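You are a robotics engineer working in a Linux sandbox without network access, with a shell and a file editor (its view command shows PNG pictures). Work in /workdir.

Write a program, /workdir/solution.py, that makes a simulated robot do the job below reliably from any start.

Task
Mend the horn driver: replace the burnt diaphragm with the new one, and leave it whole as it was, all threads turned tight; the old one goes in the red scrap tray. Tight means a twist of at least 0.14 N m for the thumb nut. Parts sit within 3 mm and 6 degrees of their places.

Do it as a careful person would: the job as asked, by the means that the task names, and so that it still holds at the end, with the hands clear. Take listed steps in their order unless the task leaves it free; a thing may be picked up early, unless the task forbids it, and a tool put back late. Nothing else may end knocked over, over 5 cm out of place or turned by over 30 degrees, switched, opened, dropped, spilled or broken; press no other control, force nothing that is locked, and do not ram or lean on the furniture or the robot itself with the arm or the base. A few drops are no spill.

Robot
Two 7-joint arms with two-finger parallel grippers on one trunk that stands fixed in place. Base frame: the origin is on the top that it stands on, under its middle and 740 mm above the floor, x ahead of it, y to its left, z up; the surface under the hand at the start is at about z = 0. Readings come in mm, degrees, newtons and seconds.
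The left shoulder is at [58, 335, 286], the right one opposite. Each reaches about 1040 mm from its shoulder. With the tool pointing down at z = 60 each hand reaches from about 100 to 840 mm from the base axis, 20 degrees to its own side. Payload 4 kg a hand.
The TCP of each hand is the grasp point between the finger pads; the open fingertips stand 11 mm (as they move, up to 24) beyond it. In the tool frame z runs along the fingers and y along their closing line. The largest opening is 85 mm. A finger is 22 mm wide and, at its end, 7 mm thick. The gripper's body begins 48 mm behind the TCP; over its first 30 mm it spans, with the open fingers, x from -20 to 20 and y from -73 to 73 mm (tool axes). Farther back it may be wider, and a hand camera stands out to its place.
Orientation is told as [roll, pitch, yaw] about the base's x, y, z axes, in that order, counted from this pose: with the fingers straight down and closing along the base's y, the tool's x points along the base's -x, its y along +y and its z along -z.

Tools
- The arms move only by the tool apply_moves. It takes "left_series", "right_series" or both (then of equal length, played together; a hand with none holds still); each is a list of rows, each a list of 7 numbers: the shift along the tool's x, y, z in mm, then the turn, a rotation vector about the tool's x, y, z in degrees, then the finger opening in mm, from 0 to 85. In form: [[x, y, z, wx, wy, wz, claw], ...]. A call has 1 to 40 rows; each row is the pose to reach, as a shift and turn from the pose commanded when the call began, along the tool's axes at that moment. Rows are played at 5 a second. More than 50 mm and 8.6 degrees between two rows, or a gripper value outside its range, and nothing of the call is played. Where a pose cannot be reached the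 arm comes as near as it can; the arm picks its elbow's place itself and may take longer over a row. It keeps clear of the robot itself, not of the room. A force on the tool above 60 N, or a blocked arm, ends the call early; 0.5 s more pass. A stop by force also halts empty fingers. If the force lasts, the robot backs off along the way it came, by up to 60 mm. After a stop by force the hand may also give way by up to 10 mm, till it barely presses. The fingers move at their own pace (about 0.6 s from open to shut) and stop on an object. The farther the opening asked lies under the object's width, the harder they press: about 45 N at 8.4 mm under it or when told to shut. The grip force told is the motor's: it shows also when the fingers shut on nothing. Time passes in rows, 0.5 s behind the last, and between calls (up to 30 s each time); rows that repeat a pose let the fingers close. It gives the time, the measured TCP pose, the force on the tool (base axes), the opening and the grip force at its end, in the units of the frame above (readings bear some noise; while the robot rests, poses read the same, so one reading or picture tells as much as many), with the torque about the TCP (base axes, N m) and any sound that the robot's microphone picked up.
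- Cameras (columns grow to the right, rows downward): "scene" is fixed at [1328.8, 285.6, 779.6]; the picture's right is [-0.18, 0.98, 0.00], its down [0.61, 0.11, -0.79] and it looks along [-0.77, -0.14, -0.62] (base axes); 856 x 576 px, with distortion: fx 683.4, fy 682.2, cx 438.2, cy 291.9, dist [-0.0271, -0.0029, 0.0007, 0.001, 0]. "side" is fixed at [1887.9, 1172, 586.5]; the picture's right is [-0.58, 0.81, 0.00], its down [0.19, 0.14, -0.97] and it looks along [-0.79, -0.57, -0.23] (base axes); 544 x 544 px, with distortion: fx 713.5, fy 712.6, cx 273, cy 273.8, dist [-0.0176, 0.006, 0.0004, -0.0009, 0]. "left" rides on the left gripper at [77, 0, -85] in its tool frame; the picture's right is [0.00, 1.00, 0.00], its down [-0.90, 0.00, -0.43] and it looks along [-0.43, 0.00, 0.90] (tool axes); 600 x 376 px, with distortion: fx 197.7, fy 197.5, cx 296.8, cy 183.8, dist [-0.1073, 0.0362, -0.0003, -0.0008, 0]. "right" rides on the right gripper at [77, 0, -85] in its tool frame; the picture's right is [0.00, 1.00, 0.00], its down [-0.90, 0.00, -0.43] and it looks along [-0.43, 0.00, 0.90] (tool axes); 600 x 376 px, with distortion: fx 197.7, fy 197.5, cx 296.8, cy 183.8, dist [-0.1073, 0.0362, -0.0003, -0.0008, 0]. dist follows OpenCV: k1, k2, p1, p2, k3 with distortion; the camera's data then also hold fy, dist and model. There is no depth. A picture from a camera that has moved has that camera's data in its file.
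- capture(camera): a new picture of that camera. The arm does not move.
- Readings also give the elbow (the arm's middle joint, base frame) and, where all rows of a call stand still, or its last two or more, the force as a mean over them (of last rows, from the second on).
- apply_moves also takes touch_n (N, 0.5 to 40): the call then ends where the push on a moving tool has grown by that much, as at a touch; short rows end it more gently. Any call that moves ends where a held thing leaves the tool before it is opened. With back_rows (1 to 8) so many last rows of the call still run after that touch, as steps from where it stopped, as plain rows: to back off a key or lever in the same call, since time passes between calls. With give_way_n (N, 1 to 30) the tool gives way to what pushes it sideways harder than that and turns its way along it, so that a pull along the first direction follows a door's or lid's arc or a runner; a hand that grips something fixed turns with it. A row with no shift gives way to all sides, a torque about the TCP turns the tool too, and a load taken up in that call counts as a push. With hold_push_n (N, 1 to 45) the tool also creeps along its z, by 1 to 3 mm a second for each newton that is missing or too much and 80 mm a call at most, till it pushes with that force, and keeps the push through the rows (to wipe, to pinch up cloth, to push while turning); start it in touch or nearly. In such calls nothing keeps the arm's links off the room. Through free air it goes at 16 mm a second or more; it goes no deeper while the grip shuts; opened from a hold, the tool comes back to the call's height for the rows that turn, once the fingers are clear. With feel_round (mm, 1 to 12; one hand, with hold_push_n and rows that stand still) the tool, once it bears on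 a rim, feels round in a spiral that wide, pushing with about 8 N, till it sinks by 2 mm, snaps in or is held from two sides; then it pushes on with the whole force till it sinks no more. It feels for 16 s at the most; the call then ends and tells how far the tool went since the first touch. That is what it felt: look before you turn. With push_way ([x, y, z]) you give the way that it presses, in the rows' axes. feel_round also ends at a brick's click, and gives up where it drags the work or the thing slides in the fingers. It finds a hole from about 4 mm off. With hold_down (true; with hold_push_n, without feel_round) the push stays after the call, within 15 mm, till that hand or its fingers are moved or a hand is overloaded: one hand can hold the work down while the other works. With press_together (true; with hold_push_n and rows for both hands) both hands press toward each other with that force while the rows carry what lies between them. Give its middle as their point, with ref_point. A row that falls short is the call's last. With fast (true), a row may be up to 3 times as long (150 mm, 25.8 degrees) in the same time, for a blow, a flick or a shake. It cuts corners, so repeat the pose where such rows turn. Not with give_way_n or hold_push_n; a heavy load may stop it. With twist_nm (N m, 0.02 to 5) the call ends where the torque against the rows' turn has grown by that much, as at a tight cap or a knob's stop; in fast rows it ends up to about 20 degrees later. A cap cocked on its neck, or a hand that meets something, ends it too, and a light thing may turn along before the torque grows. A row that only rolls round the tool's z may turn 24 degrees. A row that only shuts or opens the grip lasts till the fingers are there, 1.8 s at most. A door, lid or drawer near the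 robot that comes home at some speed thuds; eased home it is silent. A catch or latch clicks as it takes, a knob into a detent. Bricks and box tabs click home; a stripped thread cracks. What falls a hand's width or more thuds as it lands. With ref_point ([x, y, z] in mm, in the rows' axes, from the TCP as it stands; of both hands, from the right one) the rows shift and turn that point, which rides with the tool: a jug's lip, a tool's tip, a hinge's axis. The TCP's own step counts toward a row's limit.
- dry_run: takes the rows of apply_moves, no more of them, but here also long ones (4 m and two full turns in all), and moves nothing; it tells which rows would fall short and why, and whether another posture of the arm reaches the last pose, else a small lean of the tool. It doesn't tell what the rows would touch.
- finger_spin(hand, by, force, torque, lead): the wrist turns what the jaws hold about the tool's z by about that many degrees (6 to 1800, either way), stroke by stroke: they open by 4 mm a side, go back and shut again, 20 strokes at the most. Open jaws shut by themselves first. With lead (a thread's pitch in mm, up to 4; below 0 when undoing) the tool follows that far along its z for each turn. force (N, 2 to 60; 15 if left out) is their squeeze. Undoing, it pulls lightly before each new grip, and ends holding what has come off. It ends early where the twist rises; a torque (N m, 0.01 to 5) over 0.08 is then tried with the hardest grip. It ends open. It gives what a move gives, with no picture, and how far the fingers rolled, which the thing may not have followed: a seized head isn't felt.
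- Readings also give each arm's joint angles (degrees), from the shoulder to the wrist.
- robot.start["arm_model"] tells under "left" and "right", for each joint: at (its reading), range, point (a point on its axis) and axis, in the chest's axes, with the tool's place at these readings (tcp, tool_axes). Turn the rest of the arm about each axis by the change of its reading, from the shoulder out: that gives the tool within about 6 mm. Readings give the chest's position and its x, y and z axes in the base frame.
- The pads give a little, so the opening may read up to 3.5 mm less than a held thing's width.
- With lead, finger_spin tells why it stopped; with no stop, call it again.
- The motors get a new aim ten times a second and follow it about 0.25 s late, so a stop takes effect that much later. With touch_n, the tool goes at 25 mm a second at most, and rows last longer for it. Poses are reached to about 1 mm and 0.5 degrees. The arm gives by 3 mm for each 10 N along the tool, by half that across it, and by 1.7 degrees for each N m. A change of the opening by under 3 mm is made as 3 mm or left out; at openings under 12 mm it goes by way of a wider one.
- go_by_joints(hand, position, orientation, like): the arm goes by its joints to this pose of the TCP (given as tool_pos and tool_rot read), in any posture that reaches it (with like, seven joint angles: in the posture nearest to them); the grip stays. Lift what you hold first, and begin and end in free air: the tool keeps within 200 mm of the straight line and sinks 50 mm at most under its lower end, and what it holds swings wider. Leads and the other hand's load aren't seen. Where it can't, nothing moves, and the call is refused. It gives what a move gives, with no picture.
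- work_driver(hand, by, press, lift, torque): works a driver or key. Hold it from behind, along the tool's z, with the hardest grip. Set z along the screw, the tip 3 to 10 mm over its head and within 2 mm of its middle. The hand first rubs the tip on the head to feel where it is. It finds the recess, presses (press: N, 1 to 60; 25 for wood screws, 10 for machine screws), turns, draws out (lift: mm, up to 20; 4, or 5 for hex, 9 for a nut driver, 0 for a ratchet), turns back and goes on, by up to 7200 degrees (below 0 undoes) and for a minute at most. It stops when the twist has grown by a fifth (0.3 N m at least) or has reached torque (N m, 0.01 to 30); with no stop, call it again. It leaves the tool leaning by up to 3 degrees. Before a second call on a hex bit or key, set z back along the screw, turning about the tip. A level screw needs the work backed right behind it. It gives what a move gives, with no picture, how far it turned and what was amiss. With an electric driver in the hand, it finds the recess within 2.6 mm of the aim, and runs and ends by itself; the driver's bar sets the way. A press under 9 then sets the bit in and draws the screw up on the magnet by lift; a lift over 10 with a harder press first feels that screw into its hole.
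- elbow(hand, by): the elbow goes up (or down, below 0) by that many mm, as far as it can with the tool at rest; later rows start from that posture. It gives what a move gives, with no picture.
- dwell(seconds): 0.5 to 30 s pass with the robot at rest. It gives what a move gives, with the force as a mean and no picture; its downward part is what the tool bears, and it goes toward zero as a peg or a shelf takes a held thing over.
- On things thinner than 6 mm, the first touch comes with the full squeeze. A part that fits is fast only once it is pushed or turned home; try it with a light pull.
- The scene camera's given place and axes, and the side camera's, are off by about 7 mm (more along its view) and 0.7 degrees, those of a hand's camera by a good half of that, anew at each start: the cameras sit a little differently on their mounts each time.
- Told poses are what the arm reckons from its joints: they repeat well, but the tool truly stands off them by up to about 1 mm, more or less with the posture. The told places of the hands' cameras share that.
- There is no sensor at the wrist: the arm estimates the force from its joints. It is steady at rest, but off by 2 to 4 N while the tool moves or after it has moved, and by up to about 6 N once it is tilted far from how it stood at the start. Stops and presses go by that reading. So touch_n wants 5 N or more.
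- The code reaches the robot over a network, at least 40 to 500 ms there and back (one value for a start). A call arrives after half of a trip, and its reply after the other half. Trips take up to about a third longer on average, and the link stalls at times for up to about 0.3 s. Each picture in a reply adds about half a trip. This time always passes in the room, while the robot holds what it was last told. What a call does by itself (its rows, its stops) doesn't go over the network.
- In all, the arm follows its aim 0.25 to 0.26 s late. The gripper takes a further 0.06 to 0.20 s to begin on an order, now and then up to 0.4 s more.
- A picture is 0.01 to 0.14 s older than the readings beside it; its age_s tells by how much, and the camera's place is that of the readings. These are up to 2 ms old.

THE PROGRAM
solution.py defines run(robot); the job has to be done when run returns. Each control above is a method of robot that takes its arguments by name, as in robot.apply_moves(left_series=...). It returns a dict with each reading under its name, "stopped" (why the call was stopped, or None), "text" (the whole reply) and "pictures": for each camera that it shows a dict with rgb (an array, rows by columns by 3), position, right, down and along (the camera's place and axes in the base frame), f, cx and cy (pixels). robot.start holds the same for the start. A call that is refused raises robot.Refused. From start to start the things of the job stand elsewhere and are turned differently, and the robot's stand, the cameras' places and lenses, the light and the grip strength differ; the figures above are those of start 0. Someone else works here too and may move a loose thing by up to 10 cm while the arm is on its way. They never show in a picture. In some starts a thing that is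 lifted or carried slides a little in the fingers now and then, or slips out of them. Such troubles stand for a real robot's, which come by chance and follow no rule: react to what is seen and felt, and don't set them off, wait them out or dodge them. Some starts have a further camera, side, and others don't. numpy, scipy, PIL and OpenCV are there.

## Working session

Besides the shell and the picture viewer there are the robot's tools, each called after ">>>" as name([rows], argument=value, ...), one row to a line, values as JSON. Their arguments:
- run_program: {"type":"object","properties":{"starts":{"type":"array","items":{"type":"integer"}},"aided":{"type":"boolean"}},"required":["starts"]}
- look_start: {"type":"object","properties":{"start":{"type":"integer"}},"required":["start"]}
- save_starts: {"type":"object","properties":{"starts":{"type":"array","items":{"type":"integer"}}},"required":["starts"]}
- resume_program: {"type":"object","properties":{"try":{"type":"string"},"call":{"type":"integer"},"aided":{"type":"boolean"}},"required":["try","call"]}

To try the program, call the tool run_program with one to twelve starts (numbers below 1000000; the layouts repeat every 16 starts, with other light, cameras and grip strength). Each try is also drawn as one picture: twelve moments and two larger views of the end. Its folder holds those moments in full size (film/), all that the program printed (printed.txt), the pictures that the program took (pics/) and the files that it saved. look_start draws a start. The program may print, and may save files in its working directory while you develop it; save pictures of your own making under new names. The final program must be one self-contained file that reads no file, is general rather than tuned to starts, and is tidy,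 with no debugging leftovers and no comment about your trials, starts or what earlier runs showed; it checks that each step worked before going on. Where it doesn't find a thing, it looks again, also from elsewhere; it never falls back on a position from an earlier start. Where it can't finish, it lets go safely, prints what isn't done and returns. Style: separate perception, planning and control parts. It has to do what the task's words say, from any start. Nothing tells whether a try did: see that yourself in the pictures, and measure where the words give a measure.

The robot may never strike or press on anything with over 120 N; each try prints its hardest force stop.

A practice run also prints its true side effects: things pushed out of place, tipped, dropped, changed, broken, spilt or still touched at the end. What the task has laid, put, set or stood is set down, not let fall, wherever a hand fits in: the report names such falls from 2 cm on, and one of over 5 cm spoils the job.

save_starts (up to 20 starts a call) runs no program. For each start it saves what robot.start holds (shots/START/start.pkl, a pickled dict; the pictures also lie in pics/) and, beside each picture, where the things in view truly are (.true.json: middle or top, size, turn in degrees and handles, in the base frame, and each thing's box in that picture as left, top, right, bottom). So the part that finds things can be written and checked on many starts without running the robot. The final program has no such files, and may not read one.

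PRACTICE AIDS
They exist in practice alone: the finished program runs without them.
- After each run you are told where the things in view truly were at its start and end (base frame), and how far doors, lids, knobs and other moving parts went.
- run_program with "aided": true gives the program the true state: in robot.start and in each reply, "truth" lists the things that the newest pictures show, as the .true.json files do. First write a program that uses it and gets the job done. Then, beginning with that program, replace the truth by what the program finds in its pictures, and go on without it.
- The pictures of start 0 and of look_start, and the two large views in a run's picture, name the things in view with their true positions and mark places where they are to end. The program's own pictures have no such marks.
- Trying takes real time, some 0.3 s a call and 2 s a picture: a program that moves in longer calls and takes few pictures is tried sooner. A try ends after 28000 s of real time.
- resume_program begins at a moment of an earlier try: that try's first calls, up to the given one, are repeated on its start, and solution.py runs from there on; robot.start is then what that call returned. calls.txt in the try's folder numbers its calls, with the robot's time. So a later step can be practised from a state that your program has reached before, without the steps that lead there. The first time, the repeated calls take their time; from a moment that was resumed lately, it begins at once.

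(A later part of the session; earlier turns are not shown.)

```bash
cd /workdir && sed -n 1,420p src/c_perception.py
```

```text
# ======================================================================================
# Perception
# ======================================================================================

def ramp(x, low, high):
    return np.clip((x - low) / (high - low), 0, 1)


def colour_channels(rgb, blur):
    """Logs of red over blue, of green over the other two, and of brightness."""
    red, green, blue = np.moveaxis(np.log(cv2.GaussianBlur(rgb, (0, 0), blur) + 6), -1, 0)
    return np.stack([red - blue, green - (red + blue) / 2, (red + green + blue) / 3], -1)


class Camera:
    """A hand camera: its place on the tool, and how the table's wood looks through it."""

    def __init__(self, picture, tool):
        axes = np.array([picture['right'], picture['down'], picture['along']], float).T
        told = Frame(np.array(picture['position'], float), turn(rotvec(axes)))
        self.mount = tool.inverse() @ told
        self.calibrated = False
        self.wood = None

    def learn_wood(self, views):
        """Wood is the warmest of the common, bright colours on the table's plane."""
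        sheet = grid((100, 800), (-500, 500), 8)
        colours = np.concatenate([view.sample(colour_channels(view.rgb, 1.2), sheet)[view.shows(sheet)]
                                  for view in views])
        colours = colours[colours[:, 2] > np.percentile(colours[:, 2], 30)]
        self.wood = np.median(colours[colours[:, 0] > np.percentile(colours[:, 0], 65)], 0)
        for _ in range(5):
            self.wood = np.median(colours[(np.abs(colours - self.wood) < [0.15, 0.08, 0.35]).all(1)], 0)


class View:
    """A picture from a hand camera, with the tool's frame and finger opening when it was taken."""

    def __init__(self, picture, camera, tool, opening):
        self.rgb = np.asarray(picture['rgb'], np.float32)
        self.focal = np.array([picture['f'], picture.get('fy', picture['f'])])
        self.centre = np.array([picture['cx'], picture['cy']])
        self.dist = picture.get('dist', np.zeros(5))
        self.camera, self.tool, self.opening = camera, tool, opening
        self.hidden = np.zeros(self.rgb.shape[:2], bool)
        self._masks = None

    def past(self, rounds, frame):
        """The same view without the pixels that a thing in front covers."""
        other = copy(self)
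        other.hidden = self.hidden | ndimage.binary_dilation(silhouette(self, rounds, frame), iterations=4)
        return other

    @property
    def eye(self):
        return self.tool @ self.camera.mount

    def project(self, points, eye=None):
        local = (eye or self.eye).inverse()(points)
        depth = np.maximum(local[..., 2], 1e-3)
        x, y = np.clip(local[..., 0] / depth, -3, 3), np.clip(local[..., 1] / depth, -3, 3)
        k1, k2, p1, p2, k3 = self.dist
        r2 = x * x + y * y
        gain = 1 + k1 * r2 + k2 * r2 ** 2 + k3 * r2 ** 3
        bent = np.stack([x * gain + 2 * p1 * x * y + p2 * (r2 + 2 * x * x),
                         y * gain + p1 * (r2 + 2 * y * y) + 2 * p2 * x * y], -1)
        return bent * self.focal + self.centre

    def shows(self, points):
        """Which points are inside the picture and not behind the hand's own fingers."""
        pixels = self.project(points)
        clipped = np.clip(pixels, 3, np.array(self.rgb.shape[1::-1]) - 4)
        inside = (clipped == pixels).all(-1) & ~self.hidden[np.int32(clipped[..., 1]), np.int32(clipped[..., 0])]
        start = self.camera.mount.p
        ray = self.tool.inverse()(points) - start
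        across = np.maximum(-ray[..., 0], 1e-6)
        enter = (start[0] - 13) / across
        past_tips = (fingertip(self.opening) + 1 - start[2]) / np.maximum(ray[..., 2], 1e-6)
        leave = np.minimum(np.minimum((start[0] + 13) / across, past_tips), 1)
        finger = np.abs(start[1] + leave * ray[..., 1]) > self.opening / 2 - 1.5
        palm = start[2] + enter * ray[..., 2] < -30
        return inside & ~((enter < leave) & (finger | palm))

    def sample(self, image, points):
        """The image's values at a sheet of points (rows by columns by 3)."""
        pixels = self.project(points).astype(np.float32)
        return cv2.remap(image, pixels[..., 0], pixels[..., 1], cv2.INTER_LINEAR)

    def mask(self, name):
        """How much each pixel looks like the named material, from 0 to 1."""
        if self._masks is None:
            self._masks = self._classify()
        return self._masks[name]

    def _classify(self):
        warm, green, light = np.moveaxis(colour_channels(self.rgb, 0.7) - self.camera.wood, -1, 0)
        woody = (np.abs(warm) < 0.12) & (np.abs(green) < 0.05) & (light > -0.7)
        light = light - (np.median(light[woody]) if woody.mean() > 0.03 else 0)
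        blue = ramp(-warm, 0.85, 1.05) * ramp(-green, -0.1, -0.04)
        red = ramp(warm / 2 - green, 0.3, 0.6)
        black = ramp(-light, 0.1, 1.0) * (1 - blue) * (1 - red)
        standing_out = cv2.morphologyEx(light, cv2.MORPH_TOPHAT, np.ones((55, 55)))
        glare = ramp(light, 0.25, 0.4) * ramp(standing_out, 0.2, 0.35) * ramp(warm, -0.85, -0.7)
        masks = {
            'wood': ((warm > -0.14 - 0.45 * np.maximum(light, 0)) & (warm < 0.2)
                     & (np.abs(green) < 0.07) & (light > -0.9)),
            'mat': (np.abs(warm + 0.77) < 0.16) & (np.abs(green + 0.04) < 0.06) & (light > -0.6),
            'blue': blue, 'red': red, 'black': black, 'stud': 1 - ramp(-warm, 0.7, 1.1),
            'brass': np.maximum(ramp(warm / 2 + green, 0.1, 0.28) * (1 - red), glare),
            'steel': np.maximum(ramp(-warm, 0.2, 0.35) * (1 - blue), red),
            'hole': ramp(cv2.GaussianBlur(self.rgb[..., 2], (0, 0), 6) / (self.rgb[..., 2] + 6), 1.1, 1.8),
        }
        return {name: np.float32(mask) for name, mask in masks.items()}


def grid(xs, ys, step, z=0.0):
    x, y = np.meshgrid(np.arange(xs[0], xs[1] + 1e-6, step), np.arange(ys[0], ys[1] + 1e-6, step),
                       indexing='ij')
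    return np.stack([x, y, np.full_like(x, z)], -1)


def band_mean(values, seen, inner, outer, step):
    """Mean of the seen values in a ring round each cell, and the share of the ring that is seen."""
    reach = int(outer / step) + 1
    distance = length(grid((-reach, reach), (-reach, reach), 1)) * step
    kernel = np.float32((distance >= inner) & (distance <= outer))
    total, share = (cv2.filter2D(np.float32(image), -1, kernel / kernel.sum(),
                                 borderType=cv2.BORDER_CONSTANT) for image in (values * seen, seen))
    return total / np.maximum(share, 0.3), share


def likeness(view, kind, sheet, step):
    """For each cell of a level sheet: how well the kind's main round would fit there (up to 1)."""
    main = kind.rounds[0]
    seen = view.shows(sheet)
    values = view.sample(view.mask(main.cue), sheet)
    hollow = 0.68 * main.radius if kind is DIAPHRAGM else 0
    inside, share = band_mean(values, seen, hollow, main.radius, step)
    outside, _ = band_mean(values, seen, main.radius + 2, 1.2 * main.radius + 6, step)
    score = inside - outside
    if kind is DIAPHRAGM:
        tab, _ = band_mean(view.sample(view.mask('red'), sheet), seen, hollow, main.radius, step)
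        score = score * (0.4 + 0.6 * ramp(tab, 0.005, 0.025))
    return score * (share > 0.55)


def spot(view, kind, near, reach):
    """The likeliest place of a part's foot within reach of near, and its likeness."""
    step = 1.0 if kind.radius < 30 and reach < 80 else 2.0
    extent = reach + 1.3 * kind.radius + 8
    sheet = grid(near[0] + np.array([-extent, extent]), near[1] + np.array([-extent, extent]),
                 step, near[2] + kind.rounds[0].top)
    score = likeness(view, kind, sheet, step) * (span(sheet, near) < reach)
    best = np.unravel_index(np.argmax(score), score.shape)
    return np.array([*sheet[best][:2], near[2]]), score[best]


def find_yaw(view, kind, place, near_yaw):
    """The yaw at which the kind's marks show best, and how well they show (up to 1)."""
    yaws = near_yaw + np.arange(-kind.period / 2, kind.period / 2, 1.0)
    patch = np.concatenate([polar(r, np.arange(0, 360, 30)) for r in (0.35, 0.8)])
    total = 0
    for mark in kind.marks:
        local = patch * mark.radius + [mark.x, mark.y, (mark.top if mark.cue != 'stud' else mark.top - 4)]
        points = place + np.einsum('aij,kj->aki', turn(yaws[:, None] * UP), local)
        total = total + (view.sample(view.mask(mark.cue), points) * view.shows(points)).mean(1)
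    total = total / len(kind.marks)
    best = np.argmax(ndimage.gaussian_filter1d(total, 1.5, mode='wrap'))
    return yaws[best], total[best]


def outline(rounds, eye):
    """For each round, its edge samples that stand out against something else as seen from eye."""
    for one in rounds:
        if one.cue is None:
            continue
        points, tangents, outward = one.edges(eye)
        toward = (eye - points) / length(eye - points)[:, None]
        keep = np.ones(len(points), bool)
        for other in rounds:
            if other is not one and other.top > other.foot:
                steps = np.arange(-30 if other.cue == one.cue else 2, 50, 1.5)
                keep &= ~other.holds(points[:, None] + steps[:, None] * toward[:, None], 0.3).any(1)
        yield one, points[keep], tangents[keep], outward[keep]


def edge_strength(profiles, cue):
    """How sharply the cue's colour ends along each profile, going outward."""
    def fall(values):
        return -4 * ndimage.gaussian_filter1d(values, 2.6, axis=1, order=1)

    red, green, blue = np.moveaxis(profiles, -1, 0)
    if cue in ('steel', 'brass'):
        return length(fall(profiles))
    return fall({'blue': lambda: blue - red,
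                 'stud': lambda: red - blue,
                 'hole': lambda: -blue,
                 'red': lambda: red - green,
                 'black': lambda: -profiles.max(-1)}[cue]())


@dataclass
class Edges:
    """Model points (part frame), the pixels where their edges were found, and edge normals."""
    points: np.ndarray
    pixels: np.ndarray
    normals: np.ndarray
    sought: int

    def misses(self, view, frame, eye=None):
        return ((view.project(frame(self.points), eye) - self.pixels) * self.normals).sum(1)


def find_edges(view, rounds, frame, reach):
    """Look for each edge of the model across its expected place, up to reach pixels away."""
    found, sought = [], 0
    for one, points, tangents, outward in outline(rounds, frame.inverse()(view.eye.p)):
        seen = view.shows(frame(points + 1.5 * outward / length(outward)[:, None]))
        points, tangents, outward = points[seen], tangents[seen], outward[seen]
        if not len(points):
            continue
        pixels = view.project(frame(points))
        along = view.project(frame(points + 0.01 * tangents)) - pixels
        along /= np.maximum(length(along), 1e-9)[:, None]
        normals = along[:, ::-1] * [1, -1]
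        normals *= np.sign(((view.project(frame(points + 0.01 * outward)) - pixels) * normals).sum(1))[:, None]
        limit = min(reach, max(2.5, 0.7 * one.radius))
        offsets = np.arange(-limit - 2, limit + 2.01, 0.25)
        lines = pixels[:, None] + offsets[:, None] * normals[:, None]
        profiles = np.mean([cv2.remap(view.rgb, np.float32(lines + side * along[:, None]), None,
                                      cv2.INTER_LINEAR, borderMode=cv2.BORDER_REPLICATE)
                            for side in (-0.8, 0, 0.8)], 0)
        strength, offsets = edge_strength(profiles, one.cue)[:, 8:-8], offsets[8:-8]
        peak = np.clip(strength.argmax(1), 1, len(offsets) - 2)
        before, at, after = (strength[np.arange(len(peak)), peak + k] for k in (-1, 0, 1))
        good = (at >= before) & (at >= after) & (at > 3)
        shift = offsets[peak] + 0.125 * (before - after) / np.minimum(before - 2 * at + after, -1e-6)
        found.append((points[good], (pixels + shift[:, None] * normals)[good], normals[good]))
        sought += len(points)
    if not found:
        return Edges(np.zeros((0, 3)), np.zeros((0, 2)), np.zeros((0, 2)), 0)
    return Edges(*(np.concatenate(column) for column in zip(*found)), sought)


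def fit(views, rounds, frame, freedom, axes=np.eye(3), reaches=(6, 4, 2.5, 2)):
    """Refine a part's frame on its edges. freedom: the expected error of its three shifts and
    three turns along axes (0: fixed). Returns the frame and the share of its edges that agree."""
    spread = np.array(freedom, float)
    free = spread > 0

    def moved(x):
        change = np.zeros(6)
        change[free] = x
        return frame.shifted(np.concatenate([axes @ change[:3], axes @ change[3:]]))

    def misses(x):
        now = moved(x)
        return np.concatenate([e.misses(v, now) for v, e in zip(views, edges)])

    x = np.zeros(free.sum())
    for reach in reaches:
        edges = [find_edges(view, rounds, moved(x), reach) for view in views]
        soft = max(0.35, reach / 6)
        x = least_squares(lambda x: np.concatenate([robust(misses(x), soft), x / spread[free]]), x).x
    return moved(x), (np.abs(misses(x)) < 1).sum() / max(sum(e.sought for e in edges), 1)


def robust(misses, scale):
    """Residuals whose squares are the Cauchy loss of the misses."""
    return np.sign(misses) * np.sqrt(np.log1p((misses / scale) ** 2))


def calibrate(camera, views, rounds, frames, floor):
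    """Correct the camera's mount so that all views agree on one part, which each of them saw at
    the matching one of frames. Returns the part's frame, or None if the views don't agree."""
    told, part = camera.mount, Frame(np.array([*np.mean([f.p for f in frames], 0)[:2], floor]), frames[0].R)
    spread = np.array([4, 4, 4, 0.5, 0.5, 0.5, 20, 20, 0.5, 20])

    def placed(x):
        return told.shifted(x[:6]), part.shifted(np.array([*x[6:9], 0, 0, x[9]]))

    def misses(x):
        mount, frame = placed(x)
        return np.concatenate([e.misses(v, frame, v.tool @ mount) for v, e in zip(views, edges)])

    x = np.zeros(10)
    for reach, soft in ((2.5, 3.0), (3, 0.6), (2, 0.35), (2, 0.35)):
        edges = [find_edges(view, rounds, frame, reach) for view, frame in zip(views, frames)]
        x = least_squares(lambda x: np.concatenate([robust(misses(x), soft), 2 * x / spread]), x).x
        camera.mount, frame = placed(x)
        frames = [frame] * len(views)
    support = [(np.abs(e.misses(v, frame)) < 1).sum() / max(e.sought, 1) for v, e in zip(views, edges)]
    note('calibrate', x, support)
    camera.calibrated = min(support) > 0.4
    if not camera.calibrated:
        camera.mount = told
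    return frame if camera.calibrated else None


def measure(view, kind, near, reach):
    """The frame of an upright thing that stands at near's height and within reach of it, or None."""
    place, score = spot(view, kind, near.p, reach)
    if score < 0.2:
        return None
    yaw, shown = find_yaw(view, kind, place, near.yaw)
    freedom = (5, 5, 0 if view.camera.calibrated else 6, 0, 0, 5)
    frame, support = fit([view], kind.shape, Frame.upright(place, yaw), freedom, reaches=(9, 6, 4, 2.5, 2))
    note('measure', kind.name, frame.p, frame.yaw, score, shown, support)
    return frame if support > 0.45 and shown > 0.3 else None


def blob(view, cue, point, radius):
    """The pixels of the cue's colour that hang together and lie nearest to a point."""
    mask = cv2.morphologyEx(np.uint8(view.mask(cue) > 0.5), cv2.MORPH_CLOSE, np.ones((3, 3)))
    labels, _ = ndimage.label(cv2.morphologyEx(mask, cv2.MORPH_OPEN, np.ones((3, 3))))
    near = labels[silhouette(view, (Round(cue, radius, -radius, radius),), Frame.upright(point))]
    near = near[near > 0]
    return labels == np.bincount(near).argmax() if len(near) else None


def silhouette(view, rounds, frame):
    image = np.zeros(view.rgb.shape[:2], np.uint8)
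    angles = np.arange(0, 360, 15)
    for one in rounds:
        pixels = view.project(frame(np.concatenate([one.rim(angles, one.foot), one.rim(angles, one.top)])))
        cv2.fillConvexPoly(image, cv2.convexHull(np.int32(pixels * 8)), 1, shift=3)
    return image > 0


def middle(image):
    return np.argwhere(image).mean(0)[::-1]


def nut_postures():
    """Frames of a nut at rest on z = 0 with its head over the origin: erect, upside down, lying."""
    lying = Frame(np.array([21.5, 0, NUT.radius]), turn([0, -90, 0]))
    return ([Frame.upright([0, 0, 0]), Frame(NUT.height * UP, turn([0, 180, 0]))]
            + [Frame.upright([0, 0, 0], yaw) @ lying for yaw in range(0, 360, 20)])


def recognise_nut(views, head, floor_at):
    """The frame of the nut whose head is near this point, in whatever posture it rests, or None."""
    blobs = [blob(view, 'brass', head, 14) for view in views]
    if any(b is None for b in blobs):
        return None

    def centre_of(shapes):
        middles = [middle(shape) for shape in shapes]
        return least_squares(lambda p: np.concatenate([v.project(p) - m for v, m in zip(views, middles)]), head).x

    centre = centre_of(blobs)
    floor = floor_at(centre - 12 * UP)
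    ranked = []
    for posture in nut_postures():
        frame = Frame.upright(centre - posture(22 * UP)) @ posture
        shapes = [silhouette(view, NUT.rounds, frame) for view in views]
        if all(shape.any() for shape in shapes):
            place = centre - posture(22 * UP) + centre - centre_of(shapes)
            frame = Frame.upright([*place[:2], place[2] if floor is None else floor]) @ posture
            shapes = [silhouette(view, NUT.rounds, frame) for view in views]
        ranked.append((np.mean([(s & b).sum() / (s | b).sum() for s, b in zip(shapes, blobs)]), frame))
    overlap, frame = max(ranked, key=lambda pair: pair[0])
    lies = 45 < frame.tilt < 135
    frame, support = fit(views, NUT.rounds, frame, (3, 3, 4 * (floor is None), 0, 0, 15 * lies))
    note('nut', frame.p, frame.tilt, centre, [r[0] for r in ranked[:2]], max(r[0] for r in ranked[2:]), support)
    return frame if overlap > 0.5 and support > 0.4 else None


def recognise_disc(views, kind, near, floor_at):
    """The frame of the cover or a diaphragm near this frame, also where it rests high or aslant."""
    best, best_support = None, 0.45
    for z in dict.fromkeys(np.round([near.p[2], 0, MAT_TOP, HOLDER_TOP, 35, PLATE_TOP, 65])):
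        ray = near.p + kind.rounds[0].top * UP - views[0].eye.p
        guess = near.p + ray * (z - near.p[2]) / ray[2]
        place, _ = spot(views[0], kind, guess, 15)
        yaw, shown = find_yaw(views[0], kind, place, near.yaw)
        if shown < 0.3:
            continue
        frame, support = fit(views, kind.shape, Frame.upright(place, yaw), (5, 5, 5, 5, 5, 5), reaches=(9, 6, 4, 2.5, 2))
        note('disc', kind.name, z, frame.p, frame.yaw, frame.tilt, shown, support)
        if support > best_support:
            best, best_support = frame, support
        if support > 0.7:
            break
    if best is None or best.tilt > 4:
        return best
    floor = floor_at(best.p)
    z = floor if floor is not None and abs(floor - best.p[2]) < 3 else best.p[2]
    return fit(views, kind.shape, Frame.upright([*best.p[:2], z], best.yaw), (2, 2, 0, 0, 0, 2), reaches=(3, 2))[0]


def in_fingers(view, kind, hold):
    """Check a held part against its expected frame in the tool. Returns the frame as seen, and
    whether it still sits well enough in the fingers to be fitted."""
    def seen_with(freedom, reaches):
        spin = 3 * bool(kind.marks)
        seen, support = fit([view], kind.shape, view.tool @ hold, (*freedom, spin), view.tool.R, reaches)
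        note('held', kind.name, hold.p, (view.tool.inverse() @ seen).p - hold.p, rotvec((view.tool.inverse() @ seen).R @ hold.R.T), support)
        return view.tool.inverse() @ seen, support

    close, support = seen_with((0.6, 1, 0.3, 0, 0.2), (4, 2.5, 2))
    if support > 0.65 and length(close.p - hold.p) < (1.5 if kind is NUT else 2.5):
        return close, True
    loose, loose_support = seen_with((2, 1, 3, 0, 5), (9, 6, 4, 2.5, 2))
    return (loose if loose_support > max(support, 0.5) else hold), False


def is_burnt(view, frame):
    """A sound diaphragm's dome shines; a burnt one is hardly brighter than its black ring."""
    def shine(radii):
        points = frame(polar(radii[:, None], np.arange(0, 360, 10), DIAPHRAGM.rounds[0].top))
        return view.sample(view.rgb[..., 2], points) + 6

    dome, ring = np.percentile(shine(np.arange(2, 15)), 85), np.median(shine(np.arange(18, 24)))
    note('shine', dome, ring)
    return dome < 2.2 * ring


def shows_nut(view, frame):
    """Whether a nut hides the cover round the foot of this stud."""
```

```bash
cd /workdir && sed -n 420,531p src/c_perception.py; cat src/d_planning.py
```

```text
    """Whether a nut hides the cover round the foot of this stud."""
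    points = frame(polar(np.array([[4.5], [5.5]]), np.arange(0, 360, 20)))
    note('shows nut', view.sample(view.mask('blue'), points).mean())
    return view.sample(view.mask('blue'), points).mean() < 0.25


def shows_seated(view, frame):
    """Whether a diaphragm's red tab is where it has to be if the diaphragm is at this frame."""
    seen, support = fit([view], DIAPHRAGM.marks, frame, (3, 3, 0, 0, 0, 0))
    note('seated', seen.p - frame.p, support)
    return support > 0.6 and span(seen.p, frame.p) < 1.8


def is_bare(view, place, radius):
    """Whether nothing but wood is to be seen round a place on the table."""
    sheet = place + grid((-radius, radius), (-radius, radius), 2)
    other = (view.sample(view.mask('wood'), sheet) < 0.5) & view.shows(sheet) & (span(sheet, place) < radius)
    note('bare', place, ndimage.binary_opening(other, iterations=2).sum())
    return ndimage.binary_opening(other, iterations=2).sum() < 30


def convex_patch(cells):
    """The convex outline of the largest patch of set cells, filled."""
    cells = ndimage.binary_closing(ndimage.binary_opening(cells, iterations=4), iterations=4)
    labels, count = ndimage.label(cells)
    filled = np.zeros(cells.shape, np.uint8)
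    if count:
        patch = np.argwhere(labels == 1 + np.argmax(np.bincount(labels.ravel())[1:]))
        cv2.fillConvexPoly(filled, cv2.convexHull(np.int32(patch[:, ::-1])), 1)
    return filled > 0


class Table:
    """What the survey views tell of the table: where it is bare and how high things stand on it."""
    STEP, XS, YS, LEVELS = 5.0, (-100.0, 1100.0), (-800.0, 800.0), np.arange(20.0, 300.0, 15.0)

    def __init__(self, views):
        self.views = list(views)
        self.cells = grid(self.XS, self.YS, self.STEP)
        mat = convex_patch(self._votes([view.mask('mat') for view in views]) > 1.5)
        self.mat = ndimage.binary_dilation(mat, iterations=4)
        bare = [self._bare_pixels(view) for view in views]
        votes = self._votes(bare)
        self.extent = convex_patch(votes > 1.5)
        self.wood = ndimage.binary_opening(votes > 2.5, iterations=2) & self.extent & ~self.mat
        covered = (votes < 0.7) & ndimage.binary_erosion(self.extent, iterations=4)
        covered = ndimage.binary_closing(ndimage.binary_opening(covered, iterations=2), iterations=2)
        self.covered = ndimage.binary_dilation(ndimage.binary_fill_holes(covered))
        self.heights = self._carve([cv2.erode(image, np.ones((5, 5))) for image in bare])

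    def _votes(self, images):
        sheet = self.cells + 4 * UP
        return sum(view.sample(image, sheet) * view.shows(sheet) for view, image in zip(self.views, images))

    def _bare_pixels(self, view):
        """Pixels of wood, and those of the mat's colour that lie on the mat."""
        on_mat = np.zeros(view.rgb.shape[:2], np.float32)
        points = self.cells[self.mat]
        for x, y in view.project(points[view.shows(points)]):
            on_mat[int(y), int(x)] = 1
        bare = np.maximum(view.mask('wood'), view.mask('mat') * cv2.dilate(on_mat, np.ones((5, 5))))
        bare = cv2.morphologyEx(bare, cv2.MORPH_CLOSE, np.ones((3, 3)))
        return cv2.morphologyEx(bare, cv2.MORPH_OPEN, np.ones((5, 5)))

    def _carve(self, bare):
        """Air is free where a ray through it ends on bare table; the rest may be an obstacle."""
        heights = np.zeros(self.covered.shape)
        standing = self.covered
        for z in self.LEVELS:
            sheet = self.cells + z * UP
            free = np.any([view.sample(image, sheet) > 0.5 for view, image in zip(self.views, bare)], 0)
            standing = ~free & self.covered & ndimage.binary_dilation(standing, iterations=3)
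            heights[standing] = z + 15
        return heights

    def likeness(self, view, kind, foot):
        """For each cell: how well a thing of this kind, standing at this height, shows close to it."""
        sheet = grid(self.XS, self.YS, self.STEP / 2, foot + kind.rounds[0].top)
        return cv2.dilate(likeness(view, kind, sheet, self.STEP / 2), np.ones((7, 7)))[::2, ::2]

    def candidates(self, kind, foot):
        """Places where the views agree on a thing of this kind that stands alone, likeliest first."""
        scores = [self.likeness(view, kind, foot) for view in self.views]
        alone, _ = band_mean(self.heights < 90, np.ones(self.covered.shape),
                             kind.radius + 20, kind.radius + 45, self.STEP)
        score = np.sort(scores, 0)[-2:].mean(0) * ramp(alone, 0.45, 0.7)
        score = ndimage.gaussian_filter(score * ndimage.binary_dilation(self.covered, iterations=2), 1)
        places = []
        while score.max() > 0.12 and len(places) < 3:
            places.append(self.cells.reshape(-1, 3)[np.argmax(score)] + foot * UP)
            score = score * (span(self.cells, places[-1]) > kind.radius + 30)
        return places

    def overlooks(self, place):
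        """Points from above which the slopes that tall things turn to a place can be made out,
        each with the bearing toward that place."""
        offsets = (self.cells - place)[self.heights > 130] * [1, 1, 0]
        offsets = offsets[(length(offsets) > 90) & (length(offsets) < 210)]
        points = []
        while len(offsets):
            nearest = offsets[np.argmin(length(offsets))]
            points += [(place + nearest + polar(beyond, bearing(nearest)), bearing(-nearest)) for beyond in (50, 120)]
            offsets = offsets[np.abs(wrap(bearing(offsets) - bearing(nearest))) > 65]
        return points

    def at(self, image, points):
        """Values of a map of the table under the points."""
        index = (np.asarray(points)[..., :2] - self.cells[0, 0, :2]) / self.STEP
        index = np.clip(np.round(index).astype(int), 0, np.array(image.shape) - 1)
        return image[index[..., 0], index[..., 1]]


# ======================================================================================
# Planning
# ======================================================================================

TRAVEL_HEIGHT = 380.0


@dataclass(eq=False)
class Part:
    """A thing of the job and where it was last seen."""
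    name: str
    kind: Kind
    frame: Frame = None
    seat: Frame = None       # its place in the driver's frame
    seated: bool = False
    lost: bool = False       # fell or was not where expected: to be searched for
    found_anew: bool = False  # by a search, and not yet confirmed from close by
    turned: float = 0.0      # a seated nut: degrees from tight
    leads: tuple = ()        # further places where the survey saw its like, until it is confirmed


@dataclass
class Goal:
    """Where a part is to go: the frames that will do (none: any free spot near), and who works there."""
    hand: 'Hand'
    near: np.ndarray
    targets: tuple = ()
    on_driver: bool = False

    def allows(self, hand, part):
        """Either hand may fit the cover or a diaphragm; all else is left to the goal's hand."""
        return hand is self.hand or (self.on_driver and part.kind is not NUT)


class Reach:
    """What one arm can reach with its elbow up."""
    NEAREST, FARTHEST, WRIST_BEND, WRIST_ROLL = 246.0, 728.0, 113.0, 152.0

    def __init__(self, model, chest):
        points = np.array(model['point'], float)
        self.shoulder = chest([*points[0, :2], points[1, 2]])
        self.upper, self.fore = length(points[3] - points[1]), length(points[5] - points[3])
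        self.hand = length(np.array(model['tcp']) - points[5])

    def middle_yaw(self, point):
        """The yaw at which the wrist's roll is in the middle of its range."""
        return bearing(point - self.shoulder) - 180

    @property
    def parked(self):
        """The pose out at its own side in which the arm is in nobody's way."""
        place = [*(self.shoulder + polar(400, 60 * np.sign(self.shoulder[1])))[:2], TRAVEL_HEIGHT]
        return tool_pose(place, self.middle_yaw(place))

    def pose(self, frame):
        return pose_of(frame, self.middle_yaw(frame.p))

    def joints(self, poses):
        """Wrist and elbow points."""
        wrist = poses[..., :3] - self.hand * tool_axes(poses)[..., 2]
        out = wrist - self.shoulder
        distance = length(out)
        cosine = (self.upper ** 2 + distance ** 2 - self.fore ** 2) / (2 * self.upper * distance)
        rise = np.arcsin(out[..., 2] / distance) + np.arccos(np.clip(cosine, -1, 1))
        return wrist, self.shoulder + self.upper * polar(np.cos(rise), bearing(out), np.sin(rise))

    def links(self, pose):
        """Points along the arm, from the shoulder to the TCP."""
        wrist, elbow = self.joints(pose[None])
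        joints = [self.shoulder, elbow[0], wrist[0], pose[:3]]
        return np.concatenate([np.linspace(a, b, 6) for a, b in zip(joints, joints[1:])])

    def camera_over(self, point, yaw):
        """A pose at travel height with the camera above a point and the yaw near this one, or None."""
        poses = np.array([tool_pose([*(point + polar(77, turned))[:2], TRAVEL_HEIGHT], turned)
                          for turned in self.middle_yaw(point) + np.arange(-135, 136, 15)])
        poses = poses[self.margin(poses) > 5]
        return poses[np.argmin(np.abs(wrap(poses[:, 3] - yaw)))] if len(poses) else None

    def margin(self, poses):
        """How far inside the arm's limits each pose lies, in mm or degrees."""
        axes = tool_axes(poses)
        wrist, elbow = self.joints(poses)
        forearm = (wrist - elbow) / length(wrist - elbow)[:, None]
        distance = length(wrist - self.shoulder)
        bend = np.degrees(np.arccos(np.clip((forearm * axes[..., 2]).sum(1), -1, 1)))
        roll = poses[:, 3] - self.middle_yaw(wrist)
        hinge = np.cross(axes[..., 2], forearm)
        true_roll = np.degrees(np.arctan2((hinge * axes[..., 0]).sum(1), (hinge * axes[..., 1]).sum(1)))
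        leaning = length(poses[:, 4:]) > 5
        twisted = np.abs(wrap(-true_roll - roll)) * leaning
        roll = roll + wrap(-true_roll - roll) * leaning
        return np.min([distance - self.NEAREST, self.FARTHEST - distance, 2 * (self.WRIST_BEND - bend),
                       self.WRIST_ROLL - np.abs(roll), 75 - twisted, np.where(leaning, bend - 20, 99)], 0)


def hand_spheres(opening):
    """Spheres round fingers, gripper, wrist and camera, in the tool frame: x, y, z and radius."""
    tip, half = fingertip(opening), opening / 2
    pairs = [(-6, half + 3.5, tip - 5, 5), (6, half + 3.5, tip - 5, 5), (0, half + 4, tip - 20, 12),
             (0, half + 12, tip - 42, 16), (0, half / 2 + 32, -50, 21), (0, 30, -75, 25), (76, 25, -88, 26)]
    column = [(0, 0, z, 46) for z in (-115, -155, -195, -235)] + [(0, 0, -300, 55), (76, 0, -88, 26)]
    return np.array(pairs + [(x, -y, z, r) for x, y, z, r in pairs] + column, float)


def part_spheres(kind, hold):
    points = np.concatenate([one.rim(np.arange(0, 360, 30), one.foot) for one in kind.rounds])
    return np.column_stack([hold(points), np.zeros(len(points))])


def grip(kind, yaw, lean=0.0):
    """The tool's frame in a part's frame, for a grip that leans about the closing line."""
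    axes = turn(yaw * UP) @ turn([0, lean, 0]) @ TOOL_DOWN
    tip = fingertip(kind.width)
    if kind is NUT:
        depth = np.interp(abs(lean), (0, 60, 90, 150), (4.7, 4.5, 9.0, -0.5))
        return Frame(21.5 * UP - (tip - depth) * axes[:, 2], axes)
    tip_height = max(kind.grip_height - tip, 2 + 11 * abs(np.sin(np.radians(lean))))
    return Frame(tip_height * UP - tip * axes[:, 2], axes)


def grips(part, for_driver):
    """Ways to take a part; on the driver the fingers have to be upright and between the studs."""
    kind = part.kind
    if kind is NUT:
        if part.frame.tilt < 45:
            return [grip(kind, yaw) for yaw in range(0, 360, 15)]
        yaws = (0, 180) if part.frame.tilt < 135 else range(0, 360, 15)
        leans = (60, 90) if part.frame.tilt < 135 else (150,)
        return [grip(kind, yaw, sign * lean) for yaw in yaws for lean in leans for sign in (1, -1)]
    if for_driver or kind is COVER:
        return [grip(kind, yaw) for yaw in range(30, 360, 60)]
    return [grip(kind, yaw, lean) for yaw in range(0, 360, 15)
            for lean in (0, 6, -6, 11, -11, 16, -16, 23, -23, 31, -31)]


class Planner:
    """Knows what stands where, and chooses poses, routes and free spots."""
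    ROOMY, TIGHT, FINE = 25.0, 4.0, 35.5

    def __init__(self, table, hands, parts):
        self.table, self.hands, self.parts = table, hands, parts
        self.levels = np.arange(5.0, 420.0, 15.0)
        self.surveyed, self.kept = {}, []

    def chart(self, *parts):
        """Map the obstacles: all that the survey saw standing, except these parts where they are."""
        table = self.table
        self.surveyed.update({part: part.frame.p for part in parts})
        known = np.any([span(table.cells, place) < part.kind.radius + 30
                        for part, place in self.surveyed.items()], 0)
        self.heights = heights = np.where(known, 0, table.heights)
        for column in [hand.reach.shoulder for hand in self.hands] + [np.zeros(3)]:
            heights[span(table.cells, column) < 130] = 0
            heights[span(table.cells, column) < 52] = 330
        self.distance = ndimage.distance_transform_edt(heights[..., None] < self.levels,
                                                       sampling=(table.STEP, table.STEP, 15)) - 3
        bare = (table.wood | ndimage.binary_dilation(known, iterations=3)) & table.extent & ~table.mat
        self.elbow_room = table.STEP * ndimage.distance_transform_edt(bare & (heights == 0))

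    def block(self, place, radius):
        """Keep free spots away from a place that turned out to be taken."""
        self.elbow_room = np.minimum(self.elbow_room, span(self.table.cells, place) - radius)

    def clearance(self, hand, poses, opening, ignore=(), load=None, at_once=False):
        """For each pose, the least distance of the hand and its load from all that stands about.
        The other arm counts as parked unless the move is to be made at once."""
        spheres = hand_spheres(opening)
        fingers = spheres[:, 3] <= 12
        if load is not None:
            spheres = np.concatenate([spheres, part_spheres(load.kind, hand.hold)])
        points = poses[:, None, :3] + np.einsum('nij,kj->nki', tool_axes(poses), spheres[:, :3])
        wrist, elbow = hand.reach.joints(poses)
        points = np.concatenate([points] + [(wrist + k * (elbow - wrist))[:, None] for k in (0.25, 0.5)], 1)
        radii = np.concatenate([spheres[:, 3], [46, 46]])
        index = (points - [*self.table.cells[0, 0, :2], self.levels[0]]) / [self.table.STEP, self.table.STEP, 15]
        gap = ndimage.map_coordinates(self.distance, np.moveaxis(index, -1, 0), order=1, mode='nearest')
        gap += np.maximum(points[..., 2] - self.levels[-1], 0)
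        body = np.flatnonzero(~fingers)
        gap[:, body] = np.minimum(gap[:, body], points[:, body, 2] - MAT_TOP / 2)
        for part in self.parts:
            if part not in ignore and part is not load and not part.lost:
                centre, radius, top = self.bulk(part)
                gap = np.minimum(gap, np.hypot(np.maximum(span(points, centre) - radius, 0),
                                               np.maximum(points[..., 2] - top, 0)))
        for other in self.hands:
            if other is not hand:
                links = other.reach.links(other.pose if at_once else other.reach.parked)
                gap = np.minimum(gap, length(points[:, :, None] - links).min(2) - 60)
        return (gap - radii).min(1)

    @staticmethod
    def bulk(part):
        """Middle, radius and top of an upright cylinder round a part."""
        corners = np.concatenate([part.frame(one.rim(np.arange(0, 360, 45), z))
                                  for one in part.kind.rounds for z in (one.foot, one.top)])
        centre = corners.mean(0)
        radius = 74 if part.kind is TRAY else span(corners, centre).max()
        return centre, radius, max(corners[:, 2].max(), STUD_TOP * (part.kind is OPEN_DRIVER))

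    def merit(self, hand, poses, opening, ignore=(), load=None):
        """How good each pose is by room, reach and lean; minus infinity where it won't do."""
        room, margin = self.clearance(hand, poses, opening, ignore, load), hand.reach.margin(poses)
        merit = np.minimum(room, self.ROOMY) + 0.7 * np.minimum(margin, 15) - 0.5 * length(poses[:, 4:])
        return np.where((room > self.TIGHT) & (margin > 0), merit, -np.inf)

    def best(self, hand, poses, opening, ignore=(), load=None, cost=0.0):
        """The best of the poses, a near one if several are as good, and its merit."""
        poses = np.array(poses)
        merit = self.merit(hand, poses, opening, ignore, load) - cost - 0.03 * np.abs(poses[:, 3] - hand.pose[3])
        return poses[np.argmax(merit)], merit.max()

    def viewpoint(self, hand, point, back, height, yaw):
        """A pose that looks down on a point from back mm behind it, if possible at this yaw."""
        inward = polar(1, bearing(hand.reach.shoulder - point))
        poses, costs = [], []
        for turned in np.append(hand.reach.middle_yaw(point) + np.arange(-150, 151, 15), yaw):
            sideways = polar(1, turned + 90) * np.sign(polar(1, turned + 90) @ inward + 1e-9)
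            for higher, farther, aside in product((0, 25, 60, 120, 200), (0, 35), (0, 40, 80, -40)):
                place = point + polar(back + farther, turned) + aside * sideways
                poses.append(tool_pose([*place[:2], height + higher], turned))
                costs.append(0.25 * abs(turned - yaw) + 0.2 * higher + 0.25 * farther + 0.2 * abs(aside))
        pose, merit = self.best(hand, poses, hand.claw, load=hand.load, cost=np.array(costs))
        if not np.isfinite(merit):
            raise Trouble(f'the {hand.side} hand has no place to look at {np.round(point)} from')
        return pose

    def beneath(self, part, *places):
        """The part, and the things that it sits on or in at these places."""
        return [part] + [other for other in self.parts if other.kind is not NUT and any(
            span(place, other.frame.p) < other.kind.radius + 5 for place in places)]

    def put_pose(self, hand, targets):
        """The best tool pose that has the hand's load at one of the target frames; None if none."""
        part = hand.load
        poses = [hand.reach.pose(target @ hand.hold.inverse()) for target in targets]
        pose, merit = self.best(hand, poses, part.kind.gap, self.beneath(part, targets[0].p))
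        return pose if np.isfinite(merit) else None

    def serves(self, hand, goal):
        """Whether a hand can put its load at the goal as it holds it."""
        upright = hand.hold.R[2, 2] < -0.99
        if hand.load.kind is DIAPHRAGM:
            upright = upright and abs(wrap(bearing(hand.hold.R[0]) - 30, 60)) < 8
        return ((upright or not goal.on_driver) and goal.allows(hand, hand.load)
                and self.put_pose(hand, goal.targets) is not None)

    def transfer(self, part, hand, ways, targets):
        """The best pose for a hand to take a part in so that it can put it at one of the targets,
        and the merit of that."""
        picks = np.array([hand.reach.pose(part.frame @ way) for way in ways])
        merits = (self.merit(hand, picks, part.kind.gap, self.beneath(part, part.frame.p))
                  - 0.02 * np.abs(picks[:, 3] - hand.pose[3]))
        best, total = None, -np.inf
        for k in np.argsort(-merits):
            if merits[k] + self.FINE <= total + 1 or merits[k] == -np.inf:
                break
            puts = np.array([hand.reach.pose(target @ ways[k]) for target in targets])
            merit = (self.merit(hand, puts, part.kind.gap, self.beneath(part, targets[0].p))
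                     - 0.01 * np.abs(puts[:, 3] - picks[k, 3])).max()
            if merits[k] + merit > total:
                best, total = picks[k], merits[k] + merit
        return best, total

    def stopovers(self, part, hands, near):
        """Sets of frames to put a part down at: erect, or for a nut that can't be erected at once, lying."""
        spots = self.free_spots(part, hands, near)
        postures = [Frame.upright([0, 0, 0])] + nut_postures()[2:3] * (part.kind is NUT)
        return [[Frame.upright(place, yaw) @ posture for place in spots for yaw in range(0, 360, 30)]
                for posture in postures]

    def next_move(self, part, goal, busy, fussy):
        """Who takes a part in which pose, and the stopovers to put it down at where it can't go
        straight to its goal. If fussy, a stopover is also preferred to a cramped direct move."""
        options = []
        for hand in self.hands:
            bonus = 10 * (hand is busy)
            if goal.targets and goal.allows(hand, part) and (part.kind is not NUT or part.frame.tilt < 45):
                pose, merit = self.transfer(part, hand, grips(part, goal.on_driver or part.seated), goal.targets)
                options.append((merit + bonus + (22 if fussy else 1000), hand, pose, None))
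        for hand in self.hands:
            if max([-np.inf] + [option[0] for option in options]) < 2 * self.FINE + 10:
                for rank, stops in enumerate(self.stopovers(part, {hand, goal.hand}, goal.near)):
                    pose, merit = self.transfer(part, hand, grips(part, part.seated), stops) if stops else (None, -np.inf)
                    options.append((merit - 200 * rank - 0.02 * span(part.frame.p, hand.reach.shoulder) + 15, hand, pose, stops))
        merit, hand, pose, stops = max(options, key=lambda option: option[0])
        note('move', part.name, [(o[1].side, round(o[0], 1), o[3] is None) for o in options], pose)
        if not np.isfinite(merit):
            raise Trouble(f'no hand can take the {part.name} and put it where it belongs')
        return hand, pose, stops

    def sector(self, hand, nut):
        """The yaws (low, high) between which a hand can turn a nut on its stud, and their merit."""
        point = (self.parts[0].frame @ nut.seat)(NUT.grip_height * UP)
        ignore = self.beneath(nut, point)
        yaws = hand.reach.middle_yaw(point) + np.arange(-130, 131, 10)
        merits = self.merit(hand, np.array([tool_pose(point, yaw) for yaw in yaws]), NUT.gap, ignore)
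        options = [(merits[i:i + steps + 1].min() + 0.6 * steps - 0.02 * abs(yaws[i] + 5 * steps - yaws.mean()),
                    yaws[i], yaws[i + steps]) for steps in (19, 14, 9, 5) for i in range(len(yaws) - steps)]
        merit, low, high = max(options)
        return low, high, merit - 0.01 * abs(span(point, hand.reach.shoulder) - 430)

    def free_spots(self, part, hands, near, count=3):
        """Spots of bare table for a part, roomy, within all these hands' reach and close to near."""
        cells = self.table.cells[::3, ::3].reshape(-1, 3)
        room = self.table.at(self.elbow_room, cells) - part.kind.radius
        cells, room = cells[room > 20], room[room > 20]
        score = np.minimum(room, 80) - 0.3 * span(cells, near) + np.minimum(span(cells, (0, 0)) - 270, 0)
        for hand in hands:
            distance = span(cells, hand.reach.shoulder)
            inside = np.minimum(distance - 245, 705 - distance)
            score = score + np.where(inside > 0, 0.5 * np.minimum(inside, 90), -np.inf)
        for other in self.parts:
            if other is not part and not other.lost:
                centre, radius, _ = self.bulk(other)
                apart = span(cells, centre) - radius - part.kind.radius
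                score = score + np.where(apart > 30, np.minimum(apart - 60, 0), -np.inf)
        for kind, place in self.kept:
            if kind is not part.kind:
                score = score + 3 * np.minimum(span(cells, place) - kind.radius - part.kind.radius - 50, 0)
        spots = []
        while len(spots) < count and np.isfinite(score).any():
            spots.append(cells[np.argmax(score)])
            score[span(cells, spots[-1]) < 70] = -np.inf
        return spots

    def keep_spot(self, part, hands, near):
        """Keep the best free spot for a part that will need it later."""
        self.kept += [(part.kind, place) for place in self.free_spots(part, hands, near, 1)]

    def route(self, hand, goal):
        """Waypoints from the hand's pose to the goal: as low and as short as is safe."""
        for wanted in (15, 5):
            router = Router(self, hand, goal, wanted)
            way = router.straight() or router.round_about()
            if way:
                return way
        raise Trouble(f'the {hand.side} hand has no free way to {np.round(goal[:3])}')


class Router:
    """Finds a way for one move that keeps the wanted distance, except close to its two ends."""
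    BATCH, CLEAR_HEIGHT = 80, 135.0

    def __init__(self, planner, hand, goal, wanted):
        self.planner, self.hand, self.wanted = planner, hand, wanted
        self.ends = np.array([hand.pose, goal])
        self.room_at_ends = self._room(self.ends)
        self.slack = min(0, hand.reach.margin(self.ends).min()) - 3

    def _room(self, poses):
        return self.planner.clearance(self.hand, poses, self.hand.claw, load=self.hand.load, at_once=True)

    def _free(self, poses):
        away = np.array([span(poses, end) + 1.5 * np.abs(poses[:, 3] - end[3]) for end in self.ends])
        needed = np.minimum(self.wanted, (self.room_at_ends[:, None] - 2 + 0.25 * away).min(0))
        return (self.hand.reach.margin(poses) >= self.slack) & (self._room(poses) >= needed)

    def _free_legs(self, starts, ends):
        starts, ends = np.broadcast_arrays(np.atleast_2d(starts), np.atleast_2d(ends))
        return self._free(np.linspace(starts, ends, 30).reshape(-1, 6)).reshape(30, -1).all(0)

    def _cost(self, starts, ends):
        change = ends - starts
        climb = np.maximum(change[..., 2], 0) * (3 if self.hand.load else 0.5)
        return length(change[..., :3]) + 0.4 * np.abs(change[..., 3]) + climb

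    def straight(self):
        """In one leg, or up, across and down."""
        start, goal = self.ends
        top = self.ends[:, 2].max()
        for middle in [[]] + [[raised(end, top + by - end[2]) for end in self.ends] for by in (0, 25, 60)]:
            way = np.array([start, *middle, goal])
            if self._free_legs(way[:-1], way[1:]).all():
                return list(way[1:])
        return None

    def round_about(self):
        """Up over the parts, by one or two points of a lattice, and down again."""
        first, last = (raised(end, max(self.CLEAR_HEIGHT - end[2], 0)) for end in self.ends)
        first, last = (up if self._free_legs(end, up)[0] else end for end, up in zip(self.ends, (first, last)))
        vias = np.array([tool_pose(place + z * UP, yaw)
                         for place in grid((140, 740), (-640, 640), 60).reshape(-1, 3)
                         for z in (self.CLEAR_HEIGHT, 240, TRAVEL_HEIGHT)
                         for yaw in (first[3], last[3], self.hand.reach.middle_yaw(place))])
        vias = vias[self._free(vias)]
        vias = vias[np.argsort(self._cost(first, vias) + self._cost(vias, last))]
        outward, homeward = np.zeros((0, 6)), np.zeros((0, 6))
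        for k in range(0, len(vias), self.BATCH):
            batch = vias[k:k + self.BATCH]
            out, home = self._free_legs(first, batch), self._free_legs(batch, last)
            if (out & home).any():
                return [first, batch[out & home][0], last, self.ends[1]]
            outward, homeward = np.concatenate([outward, batch[out]]), np.concatenate([homeward, batch[home]])
            a, b = np.repeat(outward, len(homeward), 0), np.tile(homeward, (len(outward), 1))
            order = np.argsort(self._cost(first, a) + self._cost(a, b) + self._cost(b, last))
            order = order[::1 + len(order) // (3 * self.BATCH)]
            joined = order[self._free_legs(a[order], b[order])] if len(order) else order
            if len(joined):
                return [first, a[joined[0]], b[joined[0]], last, self.ends[1]]
        return None
```

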